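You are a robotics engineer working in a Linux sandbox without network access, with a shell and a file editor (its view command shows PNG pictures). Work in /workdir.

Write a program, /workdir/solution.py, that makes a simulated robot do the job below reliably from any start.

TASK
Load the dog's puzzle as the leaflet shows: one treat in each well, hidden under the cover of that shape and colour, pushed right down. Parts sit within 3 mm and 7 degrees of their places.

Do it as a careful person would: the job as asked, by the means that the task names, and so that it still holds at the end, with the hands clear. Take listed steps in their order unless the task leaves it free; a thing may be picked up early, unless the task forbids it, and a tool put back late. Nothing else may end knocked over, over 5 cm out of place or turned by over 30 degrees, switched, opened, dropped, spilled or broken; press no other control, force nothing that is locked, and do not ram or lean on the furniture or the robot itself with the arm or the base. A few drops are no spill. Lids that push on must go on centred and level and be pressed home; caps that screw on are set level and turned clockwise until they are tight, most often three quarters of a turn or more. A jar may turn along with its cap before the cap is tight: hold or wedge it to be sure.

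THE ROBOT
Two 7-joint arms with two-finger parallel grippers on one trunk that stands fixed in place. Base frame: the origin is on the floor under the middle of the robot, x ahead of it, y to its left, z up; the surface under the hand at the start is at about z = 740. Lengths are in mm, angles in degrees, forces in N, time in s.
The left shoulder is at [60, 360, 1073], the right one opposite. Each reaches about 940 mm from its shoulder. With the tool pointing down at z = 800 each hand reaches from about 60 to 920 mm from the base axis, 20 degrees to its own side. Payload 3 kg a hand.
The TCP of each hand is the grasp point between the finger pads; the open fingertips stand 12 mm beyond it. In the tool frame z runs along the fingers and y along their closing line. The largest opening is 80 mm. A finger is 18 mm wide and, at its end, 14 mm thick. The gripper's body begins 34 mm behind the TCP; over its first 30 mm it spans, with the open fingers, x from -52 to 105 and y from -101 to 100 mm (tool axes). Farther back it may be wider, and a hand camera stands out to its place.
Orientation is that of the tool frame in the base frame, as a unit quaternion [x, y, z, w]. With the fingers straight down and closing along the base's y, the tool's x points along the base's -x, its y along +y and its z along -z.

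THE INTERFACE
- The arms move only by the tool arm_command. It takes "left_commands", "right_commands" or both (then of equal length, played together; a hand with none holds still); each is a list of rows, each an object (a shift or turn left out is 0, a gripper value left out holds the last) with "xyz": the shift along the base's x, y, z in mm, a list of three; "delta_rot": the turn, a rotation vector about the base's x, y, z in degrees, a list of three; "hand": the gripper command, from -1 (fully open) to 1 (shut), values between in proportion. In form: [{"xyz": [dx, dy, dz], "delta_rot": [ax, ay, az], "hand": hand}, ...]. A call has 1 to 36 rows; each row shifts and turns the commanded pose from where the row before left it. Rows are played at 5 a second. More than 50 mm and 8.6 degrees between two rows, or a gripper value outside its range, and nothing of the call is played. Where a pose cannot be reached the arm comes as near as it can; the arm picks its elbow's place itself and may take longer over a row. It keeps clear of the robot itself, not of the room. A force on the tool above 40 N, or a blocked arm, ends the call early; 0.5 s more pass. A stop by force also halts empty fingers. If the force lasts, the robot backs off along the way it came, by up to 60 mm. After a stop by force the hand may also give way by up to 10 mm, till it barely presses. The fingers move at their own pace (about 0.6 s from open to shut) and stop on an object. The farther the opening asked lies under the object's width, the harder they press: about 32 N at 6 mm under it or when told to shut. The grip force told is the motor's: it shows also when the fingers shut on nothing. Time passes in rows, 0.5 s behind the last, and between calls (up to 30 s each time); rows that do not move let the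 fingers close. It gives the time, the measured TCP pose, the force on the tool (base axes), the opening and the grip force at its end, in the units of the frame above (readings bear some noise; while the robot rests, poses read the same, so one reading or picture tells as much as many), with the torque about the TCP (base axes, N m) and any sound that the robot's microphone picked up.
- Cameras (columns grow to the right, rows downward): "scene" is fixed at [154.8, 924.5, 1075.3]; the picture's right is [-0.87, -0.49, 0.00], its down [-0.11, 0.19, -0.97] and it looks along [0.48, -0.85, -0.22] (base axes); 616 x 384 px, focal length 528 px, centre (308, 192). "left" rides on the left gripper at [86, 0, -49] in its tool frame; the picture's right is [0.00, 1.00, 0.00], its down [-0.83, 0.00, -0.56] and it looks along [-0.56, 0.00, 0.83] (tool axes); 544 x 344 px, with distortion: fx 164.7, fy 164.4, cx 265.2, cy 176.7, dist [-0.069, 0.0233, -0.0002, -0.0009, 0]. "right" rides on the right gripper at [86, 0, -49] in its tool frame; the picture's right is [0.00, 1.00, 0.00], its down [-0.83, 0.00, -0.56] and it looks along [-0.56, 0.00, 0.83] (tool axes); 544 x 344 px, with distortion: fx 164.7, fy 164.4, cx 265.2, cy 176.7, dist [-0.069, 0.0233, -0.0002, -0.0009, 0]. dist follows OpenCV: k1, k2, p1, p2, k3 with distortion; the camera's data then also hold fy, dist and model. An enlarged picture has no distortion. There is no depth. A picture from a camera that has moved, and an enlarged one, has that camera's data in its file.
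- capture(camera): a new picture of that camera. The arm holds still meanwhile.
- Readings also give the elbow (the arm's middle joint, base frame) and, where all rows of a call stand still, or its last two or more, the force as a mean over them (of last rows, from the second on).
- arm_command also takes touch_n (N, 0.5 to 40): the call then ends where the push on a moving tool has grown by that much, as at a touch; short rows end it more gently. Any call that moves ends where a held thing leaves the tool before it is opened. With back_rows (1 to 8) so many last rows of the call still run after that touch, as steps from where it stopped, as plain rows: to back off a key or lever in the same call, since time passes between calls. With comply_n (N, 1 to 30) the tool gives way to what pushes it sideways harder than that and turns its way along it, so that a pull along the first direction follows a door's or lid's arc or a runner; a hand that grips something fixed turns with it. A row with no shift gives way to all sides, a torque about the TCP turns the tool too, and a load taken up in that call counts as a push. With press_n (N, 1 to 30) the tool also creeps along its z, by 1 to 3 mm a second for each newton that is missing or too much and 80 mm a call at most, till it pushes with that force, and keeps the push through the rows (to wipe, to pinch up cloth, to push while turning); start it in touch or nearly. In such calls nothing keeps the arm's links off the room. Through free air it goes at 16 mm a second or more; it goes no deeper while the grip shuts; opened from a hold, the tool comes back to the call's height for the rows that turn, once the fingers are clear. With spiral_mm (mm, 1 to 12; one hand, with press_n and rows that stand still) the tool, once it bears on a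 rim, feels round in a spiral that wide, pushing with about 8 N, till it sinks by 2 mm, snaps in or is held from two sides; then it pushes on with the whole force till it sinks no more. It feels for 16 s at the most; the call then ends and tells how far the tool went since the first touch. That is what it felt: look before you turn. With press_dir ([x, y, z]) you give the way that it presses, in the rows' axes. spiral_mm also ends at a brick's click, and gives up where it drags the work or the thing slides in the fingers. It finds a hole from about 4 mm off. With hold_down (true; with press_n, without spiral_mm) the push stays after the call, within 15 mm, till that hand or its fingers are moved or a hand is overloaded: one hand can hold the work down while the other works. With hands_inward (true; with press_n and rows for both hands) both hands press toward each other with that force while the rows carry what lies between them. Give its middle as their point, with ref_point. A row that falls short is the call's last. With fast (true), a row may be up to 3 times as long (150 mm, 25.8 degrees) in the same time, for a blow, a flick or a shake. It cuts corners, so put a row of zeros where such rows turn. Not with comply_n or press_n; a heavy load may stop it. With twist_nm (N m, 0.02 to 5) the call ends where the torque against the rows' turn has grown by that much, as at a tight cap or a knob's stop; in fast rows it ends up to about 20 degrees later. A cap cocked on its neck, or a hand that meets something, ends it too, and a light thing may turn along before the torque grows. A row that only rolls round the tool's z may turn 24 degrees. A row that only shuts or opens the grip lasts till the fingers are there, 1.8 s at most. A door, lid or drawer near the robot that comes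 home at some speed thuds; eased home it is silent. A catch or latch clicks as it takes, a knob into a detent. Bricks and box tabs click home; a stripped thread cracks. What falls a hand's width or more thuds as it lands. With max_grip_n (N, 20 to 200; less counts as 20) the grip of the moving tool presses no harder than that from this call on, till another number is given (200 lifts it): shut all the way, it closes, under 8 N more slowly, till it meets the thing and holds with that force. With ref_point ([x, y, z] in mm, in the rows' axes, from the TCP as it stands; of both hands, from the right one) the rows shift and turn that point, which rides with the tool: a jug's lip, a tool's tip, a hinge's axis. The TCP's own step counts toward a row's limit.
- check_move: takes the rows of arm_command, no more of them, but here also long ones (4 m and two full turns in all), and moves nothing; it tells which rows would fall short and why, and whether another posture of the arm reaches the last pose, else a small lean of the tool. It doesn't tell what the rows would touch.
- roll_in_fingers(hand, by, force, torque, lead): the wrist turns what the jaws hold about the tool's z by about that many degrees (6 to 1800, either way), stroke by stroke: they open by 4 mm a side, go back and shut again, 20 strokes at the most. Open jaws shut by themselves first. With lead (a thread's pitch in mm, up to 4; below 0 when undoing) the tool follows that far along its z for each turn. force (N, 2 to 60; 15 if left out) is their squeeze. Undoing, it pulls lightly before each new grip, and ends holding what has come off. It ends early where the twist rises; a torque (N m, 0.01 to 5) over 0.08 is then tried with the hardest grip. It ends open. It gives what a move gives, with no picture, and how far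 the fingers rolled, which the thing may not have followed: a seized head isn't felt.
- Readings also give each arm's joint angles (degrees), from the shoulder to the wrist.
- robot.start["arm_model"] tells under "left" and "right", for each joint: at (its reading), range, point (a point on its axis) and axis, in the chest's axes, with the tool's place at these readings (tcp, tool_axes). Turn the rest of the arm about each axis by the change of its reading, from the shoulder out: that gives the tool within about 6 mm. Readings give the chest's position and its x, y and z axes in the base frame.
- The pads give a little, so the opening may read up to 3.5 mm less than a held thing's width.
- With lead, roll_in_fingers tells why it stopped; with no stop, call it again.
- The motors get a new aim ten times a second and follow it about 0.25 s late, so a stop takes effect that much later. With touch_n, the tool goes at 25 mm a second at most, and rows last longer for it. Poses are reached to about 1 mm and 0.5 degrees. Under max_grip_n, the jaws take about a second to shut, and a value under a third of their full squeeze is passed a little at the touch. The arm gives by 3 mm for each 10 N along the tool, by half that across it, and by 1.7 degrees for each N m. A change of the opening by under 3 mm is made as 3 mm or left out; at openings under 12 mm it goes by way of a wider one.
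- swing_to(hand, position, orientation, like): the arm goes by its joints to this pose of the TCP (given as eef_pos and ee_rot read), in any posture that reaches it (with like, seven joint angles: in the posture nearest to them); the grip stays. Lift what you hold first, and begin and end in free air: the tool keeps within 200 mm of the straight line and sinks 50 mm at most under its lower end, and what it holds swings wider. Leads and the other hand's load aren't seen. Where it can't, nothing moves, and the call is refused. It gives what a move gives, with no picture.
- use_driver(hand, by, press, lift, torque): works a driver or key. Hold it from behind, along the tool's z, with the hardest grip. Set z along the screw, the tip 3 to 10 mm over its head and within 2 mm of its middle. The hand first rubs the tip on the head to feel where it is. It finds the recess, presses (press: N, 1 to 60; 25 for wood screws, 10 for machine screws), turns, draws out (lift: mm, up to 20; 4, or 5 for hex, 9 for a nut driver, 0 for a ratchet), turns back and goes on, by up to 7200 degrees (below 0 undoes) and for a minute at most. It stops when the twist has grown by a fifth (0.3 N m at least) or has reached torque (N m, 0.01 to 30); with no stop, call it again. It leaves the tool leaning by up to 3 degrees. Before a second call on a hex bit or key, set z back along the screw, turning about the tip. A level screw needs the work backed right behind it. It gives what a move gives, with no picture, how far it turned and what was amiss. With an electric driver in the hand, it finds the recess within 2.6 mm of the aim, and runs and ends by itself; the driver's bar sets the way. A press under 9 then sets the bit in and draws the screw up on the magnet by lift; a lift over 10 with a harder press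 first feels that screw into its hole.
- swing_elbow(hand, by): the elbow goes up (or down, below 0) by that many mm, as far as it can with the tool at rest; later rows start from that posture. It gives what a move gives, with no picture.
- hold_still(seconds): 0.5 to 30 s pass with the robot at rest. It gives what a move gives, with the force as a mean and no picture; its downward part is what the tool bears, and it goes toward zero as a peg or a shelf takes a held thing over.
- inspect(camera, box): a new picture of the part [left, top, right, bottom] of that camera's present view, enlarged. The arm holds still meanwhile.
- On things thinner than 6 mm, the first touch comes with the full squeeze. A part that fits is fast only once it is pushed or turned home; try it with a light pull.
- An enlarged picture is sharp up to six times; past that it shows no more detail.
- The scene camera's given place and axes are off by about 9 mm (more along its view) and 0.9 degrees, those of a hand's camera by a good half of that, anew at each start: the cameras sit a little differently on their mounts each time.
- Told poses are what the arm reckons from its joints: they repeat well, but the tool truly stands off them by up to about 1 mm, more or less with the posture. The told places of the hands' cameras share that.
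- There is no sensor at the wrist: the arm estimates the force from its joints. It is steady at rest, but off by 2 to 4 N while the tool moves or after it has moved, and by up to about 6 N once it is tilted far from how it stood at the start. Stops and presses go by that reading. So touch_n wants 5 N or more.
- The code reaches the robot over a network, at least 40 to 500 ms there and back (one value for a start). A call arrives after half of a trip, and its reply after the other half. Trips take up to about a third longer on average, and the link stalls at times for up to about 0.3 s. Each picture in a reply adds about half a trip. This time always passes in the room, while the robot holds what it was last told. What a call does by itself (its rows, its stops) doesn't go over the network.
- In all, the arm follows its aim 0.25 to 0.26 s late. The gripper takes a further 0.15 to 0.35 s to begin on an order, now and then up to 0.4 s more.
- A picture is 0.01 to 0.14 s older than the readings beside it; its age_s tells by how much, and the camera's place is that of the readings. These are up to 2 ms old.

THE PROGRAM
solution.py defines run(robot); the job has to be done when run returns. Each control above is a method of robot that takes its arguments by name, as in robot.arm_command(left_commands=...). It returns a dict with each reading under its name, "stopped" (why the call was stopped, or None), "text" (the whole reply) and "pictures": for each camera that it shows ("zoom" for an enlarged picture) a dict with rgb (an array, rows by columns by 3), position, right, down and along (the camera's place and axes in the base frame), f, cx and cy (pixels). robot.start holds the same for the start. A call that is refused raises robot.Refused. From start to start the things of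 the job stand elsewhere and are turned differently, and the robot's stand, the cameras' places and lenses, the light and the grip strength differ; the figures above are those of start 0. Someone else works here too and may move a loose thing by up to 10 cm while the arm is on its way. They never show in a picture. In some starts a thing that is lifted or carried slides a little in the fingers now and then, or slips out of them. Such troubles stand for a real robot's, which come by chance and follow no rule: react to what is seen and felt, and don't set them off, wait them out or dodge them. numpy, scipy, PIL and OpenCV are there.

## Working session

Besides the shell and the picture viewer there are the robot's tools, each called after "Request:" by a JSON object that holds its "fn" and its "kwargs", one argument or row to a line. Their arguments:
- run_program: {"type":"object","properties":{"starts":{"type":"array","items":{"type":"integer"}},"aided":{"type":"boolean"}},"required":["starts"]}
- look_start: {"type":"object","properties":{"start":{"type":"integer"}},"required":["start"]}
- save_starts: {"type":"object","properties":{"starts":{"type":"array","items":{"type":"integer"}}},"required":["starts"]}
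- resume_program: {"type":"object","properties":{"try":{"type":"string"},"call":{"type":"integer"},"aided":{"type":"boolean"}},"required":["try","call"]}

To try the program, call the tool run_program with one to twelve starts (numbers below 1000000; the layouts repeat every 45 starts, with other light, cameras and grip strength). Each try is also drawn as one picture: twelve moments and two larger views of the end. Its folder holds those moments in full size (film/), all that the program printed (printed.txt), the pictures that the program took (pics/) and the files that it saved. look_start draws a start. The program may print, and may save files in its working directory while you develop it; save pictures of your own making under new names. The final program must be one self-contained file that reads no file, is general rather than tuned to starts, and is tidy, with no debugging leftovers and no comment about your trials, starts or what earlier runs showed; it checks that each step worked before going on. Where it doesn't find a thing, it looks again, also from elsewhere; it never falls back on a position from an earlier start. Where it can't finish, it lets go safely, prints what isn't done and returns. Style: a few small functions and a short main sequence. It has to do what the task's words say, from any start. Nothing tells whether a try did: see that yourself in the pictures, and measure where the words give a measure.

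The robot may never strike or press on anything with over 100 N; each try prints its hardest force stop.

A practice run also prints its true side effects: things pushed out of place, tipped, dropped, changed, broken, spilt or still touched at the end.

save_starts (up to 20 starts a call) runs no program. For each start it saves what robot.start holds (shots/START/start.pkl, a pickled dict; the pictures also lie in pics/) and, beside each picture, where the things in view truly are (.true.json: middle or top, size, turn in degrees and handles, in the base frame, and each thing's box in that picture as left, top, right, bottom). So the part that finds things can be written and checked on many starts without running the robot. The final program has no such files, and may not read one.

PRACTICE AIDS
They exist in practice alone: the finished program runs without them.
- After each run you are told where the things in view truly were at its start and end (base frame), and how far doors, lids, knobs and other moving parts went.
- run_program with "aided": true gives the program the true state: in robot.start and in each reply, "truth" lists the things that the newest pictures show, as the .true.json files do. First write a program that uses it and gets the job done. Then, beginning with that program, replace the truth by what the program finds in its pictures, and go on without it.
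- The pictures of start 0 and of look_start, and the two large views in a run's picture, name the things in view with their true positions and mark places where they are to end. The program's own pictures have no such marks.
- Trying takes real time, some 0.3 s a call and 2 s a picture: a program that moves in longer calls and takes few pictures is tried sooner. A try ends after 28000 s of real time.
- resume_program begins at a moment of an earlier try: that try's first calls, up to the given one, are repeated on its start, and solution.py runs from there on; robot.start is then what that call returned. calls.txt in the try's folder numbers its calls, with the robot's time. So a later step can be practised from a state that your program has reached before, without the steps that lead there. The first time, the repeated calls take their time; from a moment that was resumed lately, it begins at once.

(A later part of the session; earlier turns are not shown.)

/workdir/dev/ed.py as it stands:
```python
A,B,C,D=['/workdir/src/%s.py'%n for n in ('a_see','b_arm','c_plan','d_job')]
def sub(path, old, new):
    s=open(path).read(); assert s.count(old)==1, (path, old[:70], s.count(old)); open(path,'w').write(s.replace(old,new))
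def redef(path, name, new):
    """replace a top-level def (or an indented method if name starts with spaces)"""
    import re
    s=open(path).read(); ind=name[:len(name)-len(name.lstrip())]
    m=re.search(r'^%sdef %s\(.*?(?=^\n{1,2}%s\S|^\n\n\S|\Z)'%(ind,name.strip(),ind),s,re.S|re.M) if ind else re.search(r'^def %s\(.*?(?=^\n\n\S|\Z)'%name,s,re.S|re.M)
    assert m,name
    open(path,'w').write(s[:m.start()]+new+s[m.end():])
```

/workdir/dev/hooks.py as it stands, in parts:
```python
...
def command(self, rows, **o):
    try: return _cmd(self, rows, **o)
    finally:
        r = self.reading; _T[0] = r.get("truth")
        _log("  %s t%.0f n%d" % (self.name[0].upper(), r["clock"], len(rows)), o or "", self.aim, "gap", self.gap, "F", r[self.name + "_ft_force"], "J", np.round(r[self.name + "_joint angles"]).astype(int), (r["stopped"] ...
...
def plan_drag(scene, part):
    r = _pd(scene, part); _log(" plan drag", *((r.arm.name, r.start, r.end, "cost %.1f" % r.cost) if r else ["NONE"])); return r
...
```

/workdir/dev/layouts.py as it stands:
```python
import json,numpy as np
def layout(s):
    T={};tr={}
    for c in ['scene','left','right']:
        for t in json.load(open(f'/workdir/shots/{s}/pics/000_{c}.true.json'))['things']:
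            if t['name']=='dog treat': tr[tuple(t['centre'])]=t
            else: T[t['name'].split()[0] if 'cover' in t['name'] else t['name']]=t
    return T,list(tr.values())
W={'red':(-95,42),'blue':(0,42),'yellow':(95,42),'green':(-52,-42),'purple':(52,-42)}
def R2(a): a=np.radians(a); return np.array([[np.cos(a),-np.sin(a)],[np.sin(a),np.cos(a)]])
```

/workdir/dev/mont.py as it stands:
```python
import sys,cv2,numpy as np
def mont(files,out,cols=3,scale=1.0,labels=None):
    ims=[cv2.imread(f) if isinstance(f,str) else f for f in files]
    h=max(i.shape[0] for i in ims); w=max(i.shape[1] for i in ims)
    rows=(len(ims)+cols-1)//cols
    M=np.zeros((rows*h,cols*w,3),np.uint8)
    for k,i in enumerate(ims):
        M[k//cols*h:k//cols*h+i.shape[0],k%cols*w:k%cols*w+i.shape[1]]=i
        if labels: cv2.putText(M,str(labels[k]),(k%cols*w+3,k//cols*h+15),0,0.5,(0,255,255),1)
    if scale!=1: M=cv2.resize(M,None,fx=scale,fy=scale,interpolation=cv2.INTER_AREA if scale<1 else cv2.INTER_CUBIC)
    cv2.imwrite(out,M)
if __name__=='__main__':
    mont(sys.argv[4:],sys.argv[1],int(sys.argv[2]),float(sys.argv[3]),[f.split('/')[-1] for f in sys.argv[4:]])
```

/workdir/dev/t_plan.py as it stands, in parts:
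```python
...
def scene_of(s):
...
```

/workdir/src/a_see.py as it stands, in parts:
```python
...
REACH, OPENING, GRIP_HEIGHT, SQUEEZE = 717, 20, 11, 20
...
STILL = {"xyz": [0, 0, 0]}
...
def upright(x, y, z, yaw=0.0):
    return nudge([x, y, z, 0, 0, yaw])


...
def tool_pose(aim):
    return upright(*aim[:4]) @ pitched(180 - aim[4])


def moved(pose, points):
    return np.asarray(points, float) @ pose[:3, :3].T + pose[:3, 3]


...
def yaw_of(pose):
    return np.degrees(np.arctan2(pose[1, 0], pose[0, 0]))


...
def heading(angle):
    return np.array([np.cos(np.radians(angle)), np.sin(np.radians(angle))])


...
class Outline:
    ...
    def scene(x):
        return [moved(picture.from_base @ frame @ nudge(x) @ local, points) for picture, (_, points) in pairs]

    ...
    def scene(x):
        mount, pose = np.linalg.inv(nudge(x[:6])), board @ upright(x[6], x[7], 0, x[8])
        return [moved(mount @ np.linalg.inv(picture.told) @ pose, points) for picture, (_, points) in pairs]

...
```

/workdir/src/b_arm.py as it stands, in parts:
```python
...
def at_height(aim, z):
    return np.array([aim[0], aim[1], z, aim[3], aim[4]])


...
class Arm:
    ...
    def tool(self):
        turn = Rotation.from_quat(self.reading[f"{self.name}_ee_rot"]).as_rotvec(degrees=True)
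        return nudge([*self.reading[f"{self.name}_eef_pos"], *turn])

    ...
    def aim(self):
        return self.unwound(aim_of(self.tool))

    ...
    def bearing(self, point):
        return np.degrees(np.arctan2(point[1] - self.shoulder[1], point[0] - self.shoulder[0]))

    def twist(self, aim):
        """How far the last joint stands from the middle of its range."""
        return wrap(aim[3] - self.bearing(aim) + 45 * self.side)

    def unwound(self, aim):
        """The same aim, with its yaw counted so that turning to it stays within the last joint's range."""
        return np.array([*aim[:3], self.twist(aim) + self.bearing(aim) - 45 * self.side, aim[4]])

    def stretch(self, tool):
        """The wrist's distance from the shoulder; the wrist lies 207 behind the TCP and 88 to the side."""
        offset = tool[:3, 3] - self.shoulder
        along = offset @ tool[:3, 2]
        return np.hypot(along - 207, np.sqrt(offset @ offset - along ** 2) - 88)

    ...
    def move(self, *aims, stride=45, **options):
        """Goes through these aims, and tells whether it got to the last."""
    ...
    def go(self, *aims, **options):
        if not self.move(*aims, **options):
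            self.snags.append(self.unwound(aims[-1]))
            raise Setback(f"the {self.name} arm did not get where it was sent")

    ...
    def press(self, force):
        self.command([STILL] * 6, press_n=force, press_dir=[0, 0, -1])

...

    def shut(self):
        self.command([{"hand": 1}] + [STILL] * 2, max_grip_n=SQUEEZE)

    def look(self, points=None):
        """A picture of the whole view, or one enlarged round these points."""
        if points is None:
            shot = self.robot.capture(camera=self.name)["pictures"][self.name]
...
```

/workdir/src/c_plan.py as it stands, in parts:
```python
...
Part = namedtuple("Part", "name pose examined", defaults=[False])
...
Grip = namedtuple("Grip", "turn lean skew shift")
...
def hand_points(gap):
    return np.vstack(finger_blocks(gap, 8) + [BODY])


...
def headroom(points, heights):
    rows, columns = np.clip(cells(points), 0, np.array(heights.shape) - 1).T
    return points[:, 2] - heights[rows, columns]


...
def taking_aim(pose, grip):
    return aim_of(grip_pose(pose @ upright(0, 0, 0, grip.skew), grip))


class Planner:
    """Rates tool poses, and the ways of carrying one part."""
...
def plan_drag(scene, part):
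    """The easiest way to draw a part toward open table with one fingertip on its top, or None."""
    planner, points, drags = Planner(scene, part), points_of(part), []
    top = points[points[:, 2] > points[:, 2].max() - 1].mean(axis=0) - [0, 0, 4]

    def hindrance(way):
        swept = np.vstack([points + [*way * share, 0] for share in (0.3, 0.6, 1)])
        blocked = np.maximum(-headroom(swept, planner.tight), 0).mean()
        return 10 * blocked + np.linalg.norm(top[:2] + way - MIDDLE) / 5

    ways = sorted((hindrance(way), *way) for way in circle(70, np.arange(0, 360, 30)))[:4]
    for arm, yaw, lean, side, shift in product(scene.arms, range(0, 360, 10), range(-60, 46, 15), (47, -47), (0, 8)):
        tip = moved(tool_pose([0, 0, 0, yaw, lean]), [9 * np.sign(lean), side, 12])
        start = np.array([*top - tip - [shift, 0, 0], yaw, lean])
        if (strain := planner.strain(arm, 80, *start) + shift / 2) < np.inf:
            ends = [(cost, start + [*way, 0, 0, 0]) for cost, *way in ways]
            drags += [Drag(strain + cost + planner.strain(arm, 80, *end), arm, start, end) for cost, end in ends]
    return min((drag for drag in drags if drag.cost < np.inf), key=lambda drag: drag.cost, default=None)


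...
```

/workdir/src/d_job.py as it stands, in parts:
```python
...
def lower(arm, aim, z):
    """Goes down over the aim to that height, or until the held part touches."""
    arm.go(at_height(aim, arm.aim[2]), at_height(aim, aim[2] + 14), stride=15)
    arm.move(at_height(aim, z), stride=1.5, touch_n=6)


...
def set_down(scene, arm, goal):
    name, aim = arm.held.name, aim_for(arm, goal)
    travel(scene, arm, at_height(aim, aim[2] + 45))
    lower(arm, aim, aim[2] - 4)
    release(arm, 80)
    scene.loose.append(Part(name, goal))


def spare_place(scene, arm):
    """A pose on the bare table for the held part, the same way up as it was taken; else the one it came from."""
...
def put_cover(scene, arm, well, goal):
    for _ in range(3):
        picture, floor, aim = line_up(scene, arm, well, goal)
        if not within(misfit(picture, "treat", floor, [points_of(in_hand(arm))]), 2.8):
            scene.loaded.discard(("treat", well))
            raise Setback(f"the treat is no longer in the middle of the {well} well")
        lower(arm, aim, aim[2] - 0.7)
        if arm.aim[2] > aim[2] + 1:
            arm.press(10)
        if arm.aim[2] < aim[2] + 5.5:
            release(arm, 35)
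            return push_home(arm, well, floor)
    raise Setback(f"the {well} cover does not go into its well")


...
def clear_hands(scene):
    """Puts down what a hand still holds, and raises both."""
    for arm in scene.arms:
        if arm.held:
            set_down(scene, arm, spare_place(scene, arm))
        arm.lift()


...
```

```bash
cd /workdir; for s in 5 1 30 34; do echo == $s; grep -n "SETBACK\|^load\|set_down\|plan\|fallen" runs/018_start$s/log.txt | cut -c1-180 | grep -v "treat', \|plan treat\|load"; done
```

```text
== 5
187: plan red [ 571.7 -225.3  759.    -1.1    0. ] right (90, 0, 0, 0) goal [575.4 221.7 789.   -8.2   0. ] cost 9.9
215: plan blue [748.3 -71.  759.   13.9   0. ] left (0, 10, 0, 0) goal [669.4 208.1 789.   -8.2   0. ] cost 13.1
242: plan yellow [677.4 -55.8 759.  -29.9   0. ] left (300, 0, 0, 0) goal [763.5 194.5 789.   -8.2   0. ] cost 9.0
268: plan purple [ 811.7   10.3  759.  -168.3    0. ] left (180, 20, -20, 0) goal [514. -12. 759.  60.   0.] cost 30.2
277:set_down [514. -12. 759.  60.   0.]
286: plan purple [514. -12. 759.  60.   0.] left (270, 0, 0, 0) goal [709.3 120.  789.   -8.2   0. ] cost 8.9
296:SETBACK the purple cover slipped out of the fingers pic 60
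309:   fallen purple [ 514. -132.  759.    0.    0.] -> [ 518.8 -123.6  759.6 -142.6  179. ] match 0.87 pics [62, 63, 64, 65]
333: plan purple [ 518.8 -123.6  759.6 -142.6  179. ] right (270, -145, 0, 4) goal [ 430.    21.   761.8 -120.    90. ] cost 53.2
340:set_down [ 430.    21.   761.8 -120.    90. ]
349: plan purple [ 430.    21.   761.8 -120.    90. ] right (270, -60, 0, 4) goal [430.  21. 759. -90.   0.] cost 30.1
356:SETBACK the purple cover is not where it was pic 73
368:   fallen purple [424.  18. 759.   0.   0.] -> [ 432.6   25.1  761.5 -119.5   91.2] match 0.87 pics [75, 76, 77, 78]
391: plan purple [ 432.6   25.1  761.5 -119.5   91.2] right (270, -60, 0, 4) goal [ 430.   21.  759. -120.    0.] cost 34.0
398:set_down [ 430.   21.  759. -120.    0.]
407: plan purple [ 430.   21.  759. -120.    0.] left (0, 0, 0, 0) goal [709.3 120.  789.   -8.2   0. ] cost 10.0
434: plan green [ 431.4 -100.5  759.1   80.7    0. ] left (180, 0, 0, 0) goal [606.3 134.4 789.  171.8   0. ] cost 8.9
443:SETBACK the green cover slipped out of the fingers pic 89
456:   fallen green [400. -99. 759.   0.   0.] -> [ 397.3 -101.7  759.2  -99.2   89.7] match 0.95 pics [91, 92, 93, 94]
480: plan green [ 397.3 -101.7  759.2  -99.2   89.7] left (90, -60, 0, 4) goal [514. -12. 759. 180.   0.] cost 35.5
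486:set_down [514. -12. 759. 180.   0.]
495: plan green [514. -12. 759. 180.   0.] left (180, 0, 0, 0) goal [606.3 134.4 789.  171.8   0. ] cost 8.6
== 1
45:SETBACK the treat is not where it was pic 25
184: plan red [ 831.5 -192.   759.     2.6    0. ] right (60, 0, 0, 0) goal [592.3 197.7 789.   -0.7   0. ] cost 10.9
211: plan blue [850.9 -25.1 759.   -2.4   0. ] right (0, 20, 0, 8) goal [508.   0. 759.   0.   0.] cost 26.1
219:set_down [508.   0. 759.   0.   0.]
228: plan blue [508.   0. 759.   0.   0.] left (270, 0, 0, 0) goal [687.2 196.5 789.   -0.7   0. ] cost 8.5
255: plan yellow [611.5 -50.5 759.   21.4   0. ] left (300, 0, 0, 0) goal [782.2 195.3 789.   -0.7   0. ] cost 9.1
264:SETBACK the yellow cover slipped out of the fingers pic 63
277:   fallen yellow [568. -36. 759.   0.   0.] -> [ 573.   -33.2  761.  -103.7   89.6] match 0.97 pics [65, 66, 67, 68]
301: plan yellow [ 573.   -33.2  761.  -103.7   89.6] left (60, -60, 0, 4) goal [ 517.  -15.  759. -150.    0.] cost 33.6
307:set_down [ 517.  -15.  759. -150.    0.]
316: plan yellow [ 517.  -15.  759. -150.    0.] left (60, 0, 0, 0) goal [ 782.2  195.3  789.  -120.7    0. ] cost 9.2
319:SETBACK the yellow cover is not where it was pic 75
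329:   fallen yellow [511. -15. 759.   0.   0.] -> [517.9 -14.1 758.6  -1.3   0.4] match 0.99 pics [77, 78, 79, 80]
353: plan yellow [517.9 -14.1 758.6  -1.3   0.4] left (300, 0, 0, 0) goal [782.2 195.3 789.   59.3   0. ] cost 9.5
360:SETBACK the yellow cover slipped out of the fingers pic 86
371:   fallen yellow [478.  48. 759.   0.   0.] -> [ 480.5   50.5  761.2 -149.8   89.6] match 0.85 pics [88, 89, 90, 91]
394: plan yellow [ 480.5   50.5  761.2 -149.8   89.6] left (120, -60, 0, 4) goal [517. -15. 759. 150.   0.] cost 33.2
400:set_down [517. -15. 759. 150.   0.]
409: plan yellow [517. -15. 759. 150.   0.] left (120, 0, 0, 0) goal [782.2 195.3 789.  179.3   0. ] cost 9.2
412:SETBACK the yellow cover is not where it was pic 98
422:   fallen yellow [511. -15. 759.   0.   0.] -> [517.8 -14.5 758.6 -59.9   0.6] match 0.99 pics [100, 101, 102, 103]
446: plan yellow [517.8 -14.5 758.6 -59.9   0.6] left (0, 0, 0, 0) goal [782.2 195.3 789.   -0.7   0. ] cost 9.5
470: plan purple [ 697.4  -33.7  759.  -153.6    0. ] left (0, 0, 0, 0) goal [738.2 114.4 789.   -0.7   0. ] cost 10.2
497: plan green [ 624.4 -186.1  759.1   57.8    0. ] right (0, 0, 0, 0) goal [634.2 115.2 789.   -0.7   0. ] cost 9.1
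== 30
192: plan red [703.5 -56.5 759.    2.9   0. ] left (300, 0, 0, 0) goal [480.9 256.9 789.    7.5   0. ] cost 9.4
218: plan blue [907.5  91.9 759.    6.2   0. ] NONE
219: plan drag NONE
220:SETBACK the blue cover is out of reach pic 53
244: plan blue [905.9  91.2 759.    6.3   0. ] NONE
245: plan drag left [895.8  44.2 788.5 180.  -45. ] [835.2   9.2 788.5 180.  -45. ] cost 78.7
252:SETBACK the blue cover could not be gripped where it was and has been drawn aside pic 60
263:   fallen blue [559. 261. 789.   0.   0.] -> [559. 261. 789. -90.  90.] match 0.00 pics [62, 63, 64, 65]
267:   fallen blue [892.  72. 759.   0.   0.] -> [890.8  77.8 761.9  95.2   1.1] match 1.00 pics [67]
286: plan blue [890.8  77.8 761.9  95.2   1.1] NONE
287: plan drag left [866.4  38.3 791.5 330.   30. ] [796.4  38.3 791.5 330.   30. ] cost 63.9
293:SETBACK the blue cover could not be gripped where it was and has been drawn aside pic 72
303:   fallen blue [565. 285. 789.   0.   0.] -> [565. 285. 789.   0.  90.] match 0.00 pics [74, 75, 76, 77]
307:   fallen blue [817.  72. 759.   0.   0.] -> [820.4  77.1 762.   94.9   1.3] match 1.00 pics [79]
326: plan blue [820.4  77.1 762.   94.9   1.3] left (270, 10, 0, 0) goal [575.1 269.3 789.   97.5   0. ] cost 15.5
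360:SETBACK the treat is no longer in the middle of the blue well pic 87
362:set_down [421.   45.  759.5   4.9   1.3]
410: plan blue [421.   45.  759.5   4.9   1.3] left (270, 0, 0, 0) goal [575.1 269.3 789.    7.5   0. ] cost 8.7
419:SETBACK the blue cover slipped out of the fingers pic 99
431:   fallen blue [475.  87. 759.   0.   0.] -> [ 481.2   90.8  759.6 -156.3  179.6] match 0.86 pics [101, 102, 103, 104]
450: plan blue [ 481.2   90.8  759.6 -156.3  179.6] right (270, -145, 0, 4) goal [430.  -45.  759.8 180.   90. ] cost 55.0
457:set_down [430.  -45.  759.8 180.   90. ]
466: plan blue [430.  -45.  759.8 180.   90. ] right (270, -60, 0, 4) goal [430. -45. 759. 180.   0.] cost 28.7
476:set_down [430. -45. 759. 180.   0.]
485: plan blue [430. -45. 759. 180.   0.] left (90, 0, 0, 0) goal [ 575.1  269.3  789.  -172.5    0. ] cost 8.7
515: plan yellow [565.1  42.3 759.   -3.9   0. ] left (300, 0, 0, 0) goal [669.3 281.7 789.    7.5   0. ] cost 9.0
541: plan purple [679.2  41.1 759.  -57.2   0. ] left (270, 0, 0, 0) goal [637.3 195.3 789.    7.5   0. ] cost 8.9
550:SETBACK the purple cover slipped out of the fingers pic 119
562:   fallen purple [646.  15. 759.   0.   0.] -> [649.1  19.  762.1 -54.7  90.3] match 0.94 pics [121, 122, 123, 124]
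581: plan purple [649.1  19.  762.1 -54.7  90.3] left (270, 35, 0, 4) goal [430. -45. 759. -30.   0.] cost 33.6
587:set_down [430. -45. 759. -30.   0.]
596: plan purple [430. -45. 759. -30.   0.] left (270, 0, 0, 0) goal [637.3 195.3 789.    7.5   0. ] cost 8.8
623: plan green [543.6 -81.6 759.1 129.6   0. ] left (180, 0, 0, 0) goal [ 534.2  181.2  789.  -172.5    0. ] cost 8.8
== 34
180: plan red [ 764.1 -144.   758.9   -5.2    0. ] right (60, 0, 0, 0) goal [589. -33. 759.   0.   0.] cost 18.2
189:set_down [589. -33. 759.   0.   0.]
198: plan red [589. -33. 759.   0.   0.] left (270, 0, 0, 0) goal [683.4 217.1 789.   11.    0. ] cost 9.2
210:SETBACK the red cover sits badly in the fingers pic 54
212:set_down [424.    0.  759.    0.1   0. ]
229:   fallen red [586. -33. 759.   0.   0.] -> [590.  -33.2 758.5 110.    3.7] match 0.65 pics [56, 57, 58, 59]
249: plan red [590.  -33.2 758.5 110.    3.7] left (210, 0, 0, 0) goal [683.4 217.1 789.  101.    0. ] cost 9.8
273: plan blue [873.1 -23.4 759.  -29.2   0. ] right (90, 30, -20, 8) goal [424.   0. 759. -60.   0.] cost 31.2
283:set_down [424.   0. 759. -60.   0.]
292: plan blue [424.   0. 759. -60.   0.] left (0, 0, 0, 0) goal [611.7 154.8 789.  -49.    0. ] cost 8.5
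320: plan yellow [ 447.9 -102.9  759.    -2.2    0. ] left (300, 0, 0, 0) goal [540.   92.5 789.  -19.    0. ] cost 8.9
346: plan purple [661.2 -80.1 759.   59.7   0. ] right (270, 0, 0, 0) goal [ 519.   182.2  789.  -139.     0. ] cost 10.1
373: plan green [ 531.6 -108.5  759.   -46.4    0. ] left (0, 0, 0, 0) goal [ 597.2  250.8  789.  -139.     0. ] cost 9.3
```

```bash
cd /workdir; cat dev/t_plan.py; sed -n 244,252p runs/018_start30/log.txt | cut -c1-220; sed -n 286,293p runs/018_start30/log.txt | cut -c1-220; tail -1 runs/018_start30/log.txt;  sed -n 326,362p runs/018_start30/log.txt | cut -c1-200
```

```text
import sys,time,pickle; sys.path[:0]=['/workdir/dev']
from layouts import layout
exec(''.join(open(f'/workdir/src/{f}.py').read() for f in ['a_see','b_arm','c_plan']))
np.set_printoptions(suppress=True,linewidth=200,precision=1)
class Rb: pass
def scene_of(s):
    r=Rb(); r.start=pickle.load(open(f'/workdir/shots/{s}/start.pkl','rb')); sc=Scene(r); T,tr=layout(s); b=T['puzzle board']
    sc.board=upright(*b['centre'][:2],BOARD,b['yaw'])
    sc.loose=[Part(k,upright(*T[k]['centre'],T[k]['yaw'])) for k in WELLS]+[Part('treat',upright(*t['centre'],t['yaw'])) for t in tr]
    LF={4:(901,231,-4),11:(937,186,-8),5:(877,243,0),9:(943,276,2),10:(826,129,-2),20:(868,192,0),30:(832,378,-4)}
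    if 'puzzle leaflet' in T: l=T['puzzle leaflet']; sc.leaflets=[upright(*l['centre'][:2],TABLE,l['yaw']+90)@upright(-96.5,0,0)]
    elif s in LF: sc.leaflets=[upright(*LF[s][:2],TABLE,LF[s][2])]
    f=T['feeder']['centre']
    sc.clutter=np.linalg.norm(GRID-f[:2],axis=-1)<75
    tc=np.mean([t['centre'][:2] for t in tr],0)
    sc.bare=(GRID[...,0]>f[0]-385)&(np.linalg.norm(GRID-tc,axis=-1)>115)&(GRID[...,1]>f[1]-120)&(np.linalg.norm(GRID-f[:2],axis=-1)>85)
    return sc
def chain(sc,part,seat,every=False):
    o=''
    for k in range(4):
        t0=time.time()
        r=plan(sc,part,seat)
        if not r:
            d=plan_drag(sc,part); sc.loose=[p for p in sc.loose if p is not part]
            if not d: o+=f' {part.name}:NONE'; break
            o+=f' drag:{d.arm.name[0].upper()}{d.start}>{d.end[:2]-d.start[:2]}[{time.time()-t0:.0f}s]'
            part=Part(part.name,upright(*(d.end-d.start)[:3])@part.pose); sc.loose.append(part); continue
        sc.loose=[p for p in sc.loose if p is not part]
        direct=apart(r.goal,seat)<1
        if every or r.grip.lean or not direct or (part.name=='green' and r.grip.turn%180): o+=f' {part.name[0]}:{r.arm.name[0].upper()}{tuple(r.grip)}{"" if direct else ">"+str(r.goal[:2,3])}'+(f'[{time.time()-t0:.0f}s]' if time.time()-t0>3 else '')
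        if direct: break
        part=Part(part.name,r.goal); sc.loose.append(part)
    return o
if __name__=='__main__':
  for s in map(int,sys.argv[1:]) if sys.argv[1:] else range(40):
    sc=scene_of(s); o=''
    for name,well in STEPS:
        seat=sc.seat(name,well); c=[p for p in sc.loose if p.name==name]
        if c: o+=chain(sc,min(c,key=lambda p:apart(p.pose,seat)),seat)
        sc.loaded.add((name,well))
    if o: print(s,o,flush=True)
 plan blue [905.9  91.2 759.    6.3   0. ] NONE
 plan drag left [895.8  44.2 788.5 180.  -45. ] [835.2   9.2 788.5 180.  -45. ] cost 78.7
  L t278 n31  [ 896.    44.9  860.6 -179.7  -45. ] gap 14.4 F [0.4, 1.2, 2.3] J [  14   72   14   48  -61   26 -119] 
  L t280 n1  [ 896.    45.   860.6 -179.7  -45. ] gap 80.0 F [0.5, 1.3, 2.3] J [  14   72   14   48  -61   26 -119] 
lower (array([895.8,  44.2, 788.5, 180. , -45. ]), np.float64(786.5))
  L t282 n7  [ 896.1   44.2  802.2 -180.2  -45.1] gap 80.0 F [1.8, 2.6, 2.1] J [  15   83   14   36  -59   25 -122] 
  L t285 n13 {'touch_n': 6} [ 896.4   44.7  793.6 -180.2  -45.3] gap 80.0 F [0.3, 2.4, 2.6] J [  16   86   14   32  -58   26 -123] stopped in row 11 (left hand): the force on the tool changed by as much as was asked; the
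  L t290 n21 {'touch_n': 20} [ 834.2    9.7  791.4 -179.9  -44.7] gap 80.0 F [1.5, 0.5, 0.5] J [ 21  69   4  61 -70  19 -98] 
SETBACK the blue cover could not be gripped where it was and has been drawn aside pic 60
 plan blue [890.8  77.8 761.9  95.2   1.1] NONE
 plan drag left [866.4  38.3 791.5 330.   30. ] [796.4  38.3 791.5 330.   30. ] cost 63.9
  L t346 n12  [866.4  38.1 859.8 -30.1  30. ] gap 80.0 F [0.6, 2.0, -0.5] J [ 25  65  -6  57  17  29 -19] 
lower (array([866.4,  38.3, 791.5, 330. ,  30. ]), np.float64(789.5))
  L t348 n7  [866.8  38.5 805.8 -30.1  30. ] gap 80.0 F [-0.3, 3.2, -0.3] J [ 24  72  -5  52  17  27 -19] 
  L t350 n13 {'touch_n': 6} [867.1  39.  796.2 -30.1  30. ] gap 80.0 F [0.3, 2.1, 3.6] J [ 24  74  -5  50  17  27 -19] stopped in row 9 (left hand): the force on the tool changed by as much as was asked; the commanded po
  L t355 n21 {'touch_n': 20} [795.7  37.6 795.8 -30.2  30.1] gap 80.0 F [-0.2, 2.0, 5.5] J [ 26  58  -2  81  19  12 -22] 
SETBACK the blue cover could not be gripped where it was and has been drawn aside pic 72
END 10 pics 140 real 1002 leaflets [array([ 838., -429.,  740.,    2.,    0.]), array([829., 375., 740.,  -4.,   0.])]
 plan blue [820.4  77.1 762.   94.9   1.3] left (270, 10, 0, 0) goal [575.1 269.3 789.   97.5   0. ] cost 15.5
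  L t403 n12  [820.4  77.1 860.1   4.7   9.1] gap 80.0 F [-0.4, 1.8, 1.5] J [ 31  62 -17  56  13  55  21] 
  L t405 n1  [820.4  77.1 860.2   4.7   9.1] gap 49.9 F [-0.5, 1.9, 1.6] J [ 31  62 -17  56  13  55  21] 
  L t407 n5  [821.4  77.  818.4   4.7   8.4] gap 49.9 F [-0.1, 1.2, 1.0] J [ 30  67 -16  53  14  54  22] 
  L t409 n8 {'touch_n': 9} [820.4  77.2 772.7   4.7   8.7] gap 49.9 F [-0.9, 0.2, -0.6] J [ 29  72 -16  50  14  51  22] 
  L t411 n3 {'max_grip_n': 20} [820.4  77.2 772.7   4.7   8.7] gap 40.2 F [-0.8, 0.2, -0.6] J [ 29  72 -16  50  14  51  22] 
  L t413 n5  [819.8  77.  845.1   4.7   9.1] gap 40.2 F [0.2, 1.1, 1.2] J [ 30  63 -16  56  13  54  22] 
  L t416 n14  [575.1 269.2 898.9   7.5  10. ] gap 40.2 F [-0.7, 0.1, 0.7] J [ 41  10 -29 139   4  22  16] 
   fit line_up measure blue [575.1 269.2 887.9  97.5   0. ] d [ 2.2  0.3 -1.5  0.1  0.9] match 1.00 pic 85
   fit line_up measure_well blue [575.1 269.3 770.    7.5   0. ] d [-0.1  0.   0.4 -0.   0. ] match 1.00 pic 85
   fit misfit measure treat [575.  269.3 779.4   7.5   0. ] d [ 0.7  1.1 -0.  -0.   0. ] match 1.00 pic 85
   sits [ 0.7  1.1 -0. ] 2.8 True
lower (array([573. , 269. , 801.9,   7.4,   9. ]), np.float64(801.2))
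  L t419 n9  [573.8 269.1 818.9   7.6   8.8] gap 40.2 F [-1.1, 0.5, 7.2] J [ 33  22 -19 138  17  13   6] 
  L t420 n14 {'touch_n': 6} [574.3 268.6 819.2   7.5   9. ] gap 40.2 F [-1.7, 1.5, 4.6] J [ 33  22 -20 138  16  13   7] stopped in row 4 (left hand): the force on the tool changed by as much as was as
  L t422 n6 {'press_n': 10, 'press_dir': [0, 0, -1]} [574.1 268.7 818.8   7.5   9.2] gap 40.2 F [-0.2, 1.0, 9.5] J [ 33  22 -20 138  17  13   7] 
  L t423 n3  [573.7 268.9 826.9   7.5   9.2] gap 40.2 F [1.4, 1.1, 1.0] J [ 34  21 -21 138  16  14   8] 
  L t424 n3  [573.3 268.5 829.6   7.5   8.9] gap 40.2 F [0.2, 0.1, 1.0] J [ 35  21 -22 138  15  15   9] 
  L t426 n7  [572.9 269.2 900.6   7.5   9.2] gap 40.2 F [1.7, 1.0, 1.1] J [ 40  10 -29 139   4  23  16] 
   fit line_up measure blue [574.9 269.5 888.1  97.6   0.2] d [-0.1  0.2  1.  -0.1 -0. ] match 0.97 pic 86
   fit line_up measure_well blue [575.1 269.3 770.    7.5   0. ] d [-0.2  0.   0.5 -0.   0. ] match 0.99 pic 86
   fit misfit measure treat [574.8 269.3 779.5   7.5   0. ] d [ 1.9  0.9 -0.  -0.1  0. ] match 1.00 pic 86
   sits [ 1.9  0.9 -0.1] 2.8 True
lower (array([572.9, 268.9, 801. ,   7.5,   9. ]), np.float64(800.3))
  L t428 n9  [574.1 269.4 818.3   7.6   9.1] gap 40.2 F [-1.2, 3.8, 11.0] J [ 32  22 -19 138  17  13   7] 
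  L t430 n15 {'touch_n': 6} [574.3 268.9 819.    7.5   9.3] gap 40.2 F [-0.5, 1.4, 3.4] J [ 33  22 -19 138  16  13   7] stopped in row 4 (left hand): the force on the tool changed by as much as was as
  L t432 n6 {'press_n': 10, 'press_dir': [0, 0, -1]} [574.  269.1 818.5   7.5   9.5] gap 40.2 F [0.3, 1.4, 9.6] J [ 32  22 -19 138  16  12   7] 
  L t433 n3  [572.9 269.  825.1   7.5   8.9] gap 40.2 F [-1.8, -0.3, 0.2] J [ 33  21 -20 138  15  14   8] 
  L t434 n3  [572.9 269.1 830.    7.5   8.9] gap 40.2 F [0.4, 1.8, 2.1] J [ 34  20 -21 138  15  15   8] 
  L t436 n6  [573.4 268.9 899.6   7.5   9.3] gap 40.2 F [-1.0, 1.6, 0.9] J [ 40  10 -29 139   4  23  16] 
   fit line_up measure blue [575.4 269.4 888.1  97.5   0.3] d [-0.  -0.2 -0.1  0.   0.2] match 1.00 pic 87
   fit line_up measure_well blue [575.1 269.3 770.    7.5   0. ] d [-0.2 -0.   0.2  0.   0. ] match 0.97 pic 87
   fit misfit measure treat [574.9 269.3 779.2   7.5   0. ] d [ 3.4  0.3 -0.   0.1  0. ] match 1.00 pic 87
   sits [3.4 0.3 0.1] 2.8 False
SETBACK the treat is no longer in the middle of the blue well pic 87
recover treat
set_down [421.   45.  759.5   4.9   1.3]
```

```bash
cd /workdir; python3 dev/mont.py dev/m.png 2 1 runs/018_start30/o061.jpg runs/018_start30/o067.jpg runs/018_start30/o085.jpg runs/018_start30/o087.jpg
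```

```text
(no output)
```

View /workdir/dev/m.png

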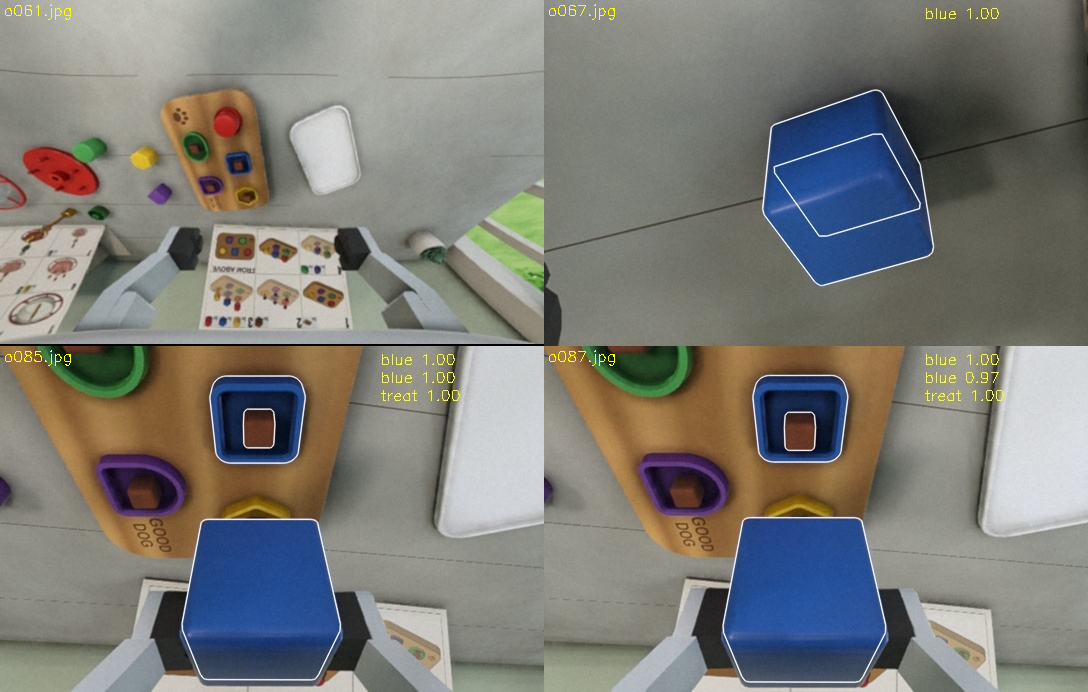

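```bash
cd /workdir; cat > dev/t_reach.py <<'E'
from t_plan import *
sc=scene_of(30); part=[p for p in sc.loose if p.name=='blue'][0]; pl=Planner(sc,part); arm=sc.arms[0]
print(arm.shoulder, sc.arms[1].shoulder, part.pose[:3,3], yaw_of(part.pose)); 
import json; m=arm.robot.start['arm_model']['left']; print(m['range'],m['at'])
for turn,lean,skew,shift in product(range(0,360,90),(30,38,45,-38,-45,-50),(0,15,25,-15,-25),(8,12)):
    g=Grip(turn,lean,skew,shift); aim=arm.unwound(taking_aim(part.pose,g)); tool=tool_pose(aim); st=arm.stretch(tool)
    if st<722: print(g,aim,'stretch %.0f twist %.0f out %.2f head %.1f'%(st,arm.twist(aim),tool[:2,2]@heading(arm.bearing(aim)),headroom(moved(tool,hand_points(60)),pl.tight).min()))
E
cd dev; python3 t_reach.py
```

```text
[  59.7  360.1 1073. ] [  59.9 -359.9 1073. ] [909.  93. 759.] -84.0
[[-164.0, 164.0], [-99.0, 99.0], [-164.0, 164.0], [6.0, 174.0], [-164.0, 164.0], [-33.0, 179.0], [-209.0, 119.0]] [5.79, -17.73, 7.89, 141.81, 2.94, 55.76, 11.8]
Grip(turn=90, lean=30, skew=-15, shift=12) [897.1  94.9 770.   -9.   30. ] stretch 719 twist 54 out 0.49 head -115.2
Grip(turn=90, lean=30, skew=-25, shift=12) [897.7  96.9 770.  -19.   30. ] stretch 719 twist 43 out 0.50 head -148.2
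Grip(turn=90, lean=38, skew=0, shift=8) [901.   92.2 770.    6.   38. ] stretch 718 twist 69 out 0.56 head -75.8
Grip(turn=90, lean=38, skew=0, shift=12) [897.1  91.7 770.    6.   38. ] stretch 715 twist 69 out 0.56 head -64.9
Grip(turn=90, lean=38, skew=-15, shift=8) [901.1  94.3 770.   -9.   38. ] stretch 713 twist 54 out 0.61 head -115.6
Grip(turn=90, lean=38, skew=-15, shift=12) [897.1  94.9 770.   -9.   38. ] stretch 709 twist 54 out 0.61 head -106.2
Grip(turn=90, lean=38, skew=-25, shift=8) [901.4  95.6 770.  -19.   38. ] stretch 713 twist 43 out 0.62 head -148.2
Grip(turn=90, lean=38, skew=-25, shift=12) [897.7  96.9 770.  -19.   38. ] stretch 709 twist 43 out 0.62 head -137.3
Grip(turn=90, lean=45, skew=0, shift=8) [901.   92.2 770.    6.   45. ] stretch 713 twist 69 out 0.65 head -65.9
Grip(turn=90, lean=45, skew=0, shift=12) [897.1  91.7 770.    6.   45. ] stretch 709 twist 69 out 0.65 head -60.4
Grip(turn=90, lean=45, skew=15, shift=12) [897.8  88.7 770.   21.   45. ] stretch 722 twist 84 out 0.55 head -16.5
Grip(turn=90, lean=45, skew=-15, shift=8) [901.1  94.3 770.   -9.   45. ] stretch 709 twist 54 out 0.70 head -105.2
Grip(turn=90, lean=45, skew=-15, shift=12) [897.1  94.9 770.   -9.   45. ] stretch 705 twist 54 out 0.70 head -99.8
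Grip(turn=90, lean=45, skew=-25, shift=8) [901.4  95.6 770.  -19.   45. ] stretch 708 twist 43 out 0.71 head -138.2
Grip(turn=90, lean=45, skew=-25, shift=12) [897.7  96.9 770.  -19.   45. ] stretch 705 twist 43 out 0.71 head -132.4
Grip(turn=270, lean=-38, skew=0, shift=8) [ 901.    92.2  770.  -174.   -38. ] stretch 718 twist -111 out 0.56 head -75.8
Grip(turn=270, lean=-38, skew=0, shift=12) [ 897.1   91.7  770.  -174.   -38. ] stretch 715 twist -111 out 0.56 head -64.9
Grip(turn=270, lean=-38, skew=-15, shift=8) [ 901.1   94.3  770.  -189.   -38. ] stretch 713 twist -126 out 0.61 head -115.6
Grip(turn=270, lean=-38, skew=-15, shift=12) [ 897.1   94.9  770.  -189.   -38. ] stretch 709 twist -126 out 0.61 head -106.2
Grip(turn=270, lean=-38, skew=-25, shift=8) [ 901.4   95.6  770.  -199.   -38. ] stretch 713 twist -137 out 0.62 head -148.2
Grip(turn=270, lean=-38, skew=-25, shift=12) [ 897.7   96.9  770.  -199.   -38. ] stretch 709 twist -137 out 0.62 head -137.3
Grip(turn=270, lean=-45, skew=0, shift=8) [ 901.    92.2  770.  -174.   -45. ] stretch 713 twist -111 out 0.65 head -65.9
Grip(turn=270, lean=-45, skew=0, shift=12) [ 897.1   91.7  770.  -174.   -45. ] stretch 709 twist -111 out 0.65 head -60.4
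Grip(turn=270, lean=-45, skew=15, shift=12) [ 897.8   88.7  770.  -159.   -45. ] stretch 722 twist -96 out 0.55 head -16.5
Grip(turn=270, lean=-45, skew=-15, shift=8) [ 901.1   94.3  770.  -189.   -45. ] stretch 709 twist -126 out 0.70 head -105.2
Grip(turn=270, lean=-45, skew=-15, shift=12) [ 897.1   94.9  770.  -189.   -45. ] stretch 705 twist -126 out 0.70 head -99.8
Grip(turn=270, lean=-45, skew=-25, shift=8) [ 901.4   95.6  770.  -199.   -45. ] stretch 708 twist -137 out 0.71 head -138.2
Grip(turn=270, lean=-45, skew=-25, shift=12) [ 897.7   96.9  770.  -199.   -45. ] stretch 705 twist -137 out 0.71 head -132.4
Grip(turn=270, lean=-50, skew=0, shift=8) [ 901.    92.2  770.  -174.   -50. ] stretch 710 twist -111 out 0.70 head -61.4
Grip(turn=270, lean=-50, skew=0, shift=12) [ 897.1   91.7  770.  -174.   -50. ] stretch 707 twist -111 out 0.70 head -56.0
Grip(turn=270, lean=-50, skew=15, shift=8) [ 901.5   90.1  770.  -159.   -50. ] stretch 721 twist -96 out 0.60 head -23.0
Grip(turn=270, lean=-50, skew=15, shift=12) [ 897.8   88.7  770.  -159.   -50. ] stretch 719 twist -96 out 0.60 head -12.2
Grip(turn=270, lean=-50, skew=-15, shift=8) [ 901.1   94.3  770.  -189.   -50. ] stretch 708 twist -126 out 0.76 head -100.8
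Grip(turn=270, lean=-50, skew=-15, shift=12) [ 897.1   94.9  770.  -189.   -50. ] stretch 704 twist -126 out 0.76 head -95.3
Grip(turn=270, lean=-50, skew=-25, shift=8) [ 901.4   95.6  770.  -199.   -50. ] stretch 708 twist -137 out 0.77 head -133.8
Grip(turn=270, lean=-50, skew=-25, shift=12) [ 897.7   96.9  770.  -199.   -50. ] stretch 704 twist -137 out 0.77 head -132.0
```

```bash
cd /workdir; python3 - <<'E'
import sys; sys.path.insert(0,'dev')
from ed import *
redef(B,'    shut','''    def shut(self):
        """Closes the fingers, once more if the jolt of their meeting the part has halted them."""
        for _ in range(3):
            if not self.command([{"hand": 1}] + [STILL] * 2, max_grip_n=SQUEEZE):
                break
''')
sub(C,'''    for arm, yaw, lean, side, shift in product(scene.arms, range(0, 360, 10), range(-60, 46, 15), (47, -47), (0, 8)):
        tip =''','''    attitudes = product(range(0, 360, 10), range(-60, 51, 10))
    for (yaw, lean), arm, side, shift in product(attitudes, scene.arms, (47, -47), (0, 8, 14)):
        tip =''')
sub(D,'''    arm.go(at_height(aim, arm.aim[2]), at_height(aim, aim[2] + 14), stride=15)
    arm.move(at_height(aim, z), stride=1.5, touch_n=6)
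''','''    arm.go(at_height(aim, arm.aim[2]), at_height(aim, aim[2] + 22), stride=15)
    arm.move(at_height(aim, z), stride=1.5, touch_n=6)
''')
sub(D,'''        if arm.aim[2] > aim[2] + 1:
            arm.press(10)
''','''        if aim[2] + 1 < arm.aim[2] < aim[2] + 13:
            arm.press(10)
''')
sub(D,'''            set_down(scene, arm, spare_place(scene, arm))
''','''            set_down(scene, arm, spare_place(scene, arm))
            scene.loose.pop()  # it may not be the way up that it was taken for
''')
E
cat > dev/t_drag.py <<'E'
from t_plan import *
for s in (30,34):
  for dx,dy in ((0,0),(4,0),(8,0),(12,0),(0,6),(0,12),(16,-6)):
    sc=scene_of(s); part=[p for p in sc.loose if p.name=='blue'][0]; new=Part('blue',upright(dx,dy,0)@part.pose); sc.loose=[new if p is part else p for p in sc.loose]
    t0=time.time(); d=plan_drag(sc,new); print(s,dx,dy,d and (d.arm.name,d.start,round(d.cost,1)),'%.1fs'%(time.time()-t0))
E
cd dev; python3 t_drag.py
```

```text
30 0 0 ('left', array([892. ,  46.9, 788.7, 170. , -40. ]), np.float64(78.7)) 0.3s
30 4 0 ('left', array([890. ,  46.9, 788.7, 170. , -40. ]), np.float64(82.4)) 0.3s
30 8 0 ('left', array([894. ,  46.9, 788.7, 170. , -40. ]), np.float64(83.4)) 0.3s
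30 12 0 None 0.3s
30 0 6 ('left', array([897.6,  52. , 788.3, 180. , -50. ]), np.float64(80.6)) 0.3s
30 0 12 ('left', array([855.2, 130.7, 787.5, 230. , -60. ]), np.float64(84.2)) 0.3s
30 16 -6 None 0.3s
34 0 0 ('right', array([835.2,   2.1, 788.6,  60. ,  30. ]), np.float64(57.6)) 0.4s
34 4 0 ('right', array([839.2,   2.1, 788.6,  60. ,  30. ]), np.float64(58.7)) 0.3s
34 8 0 ('right', array([843.2,   2.1, 788.6,  60. ,  30. ]), np.float64(58.0)) 0.3s
34 12 0 ('right', array([847.2,   2.1, 788.6,  60. ,  30. ]), np.float64(59.0)) 0.3s
34 0 6 ('right', array([831.4,   0.8, 788.6,  70. ,  30. ]), np.float64(56.2)) 0.4s
34 0 12 ('right', array([831.4,   6.8, 788.6,  70. ,  30. ]), np.float64(56.2)) 0.4s
34 16 -6 ('right', array([860.2,   6.5, 788.7,  40. ,  40. ]), np.float64(63.3)) 0.3s
```

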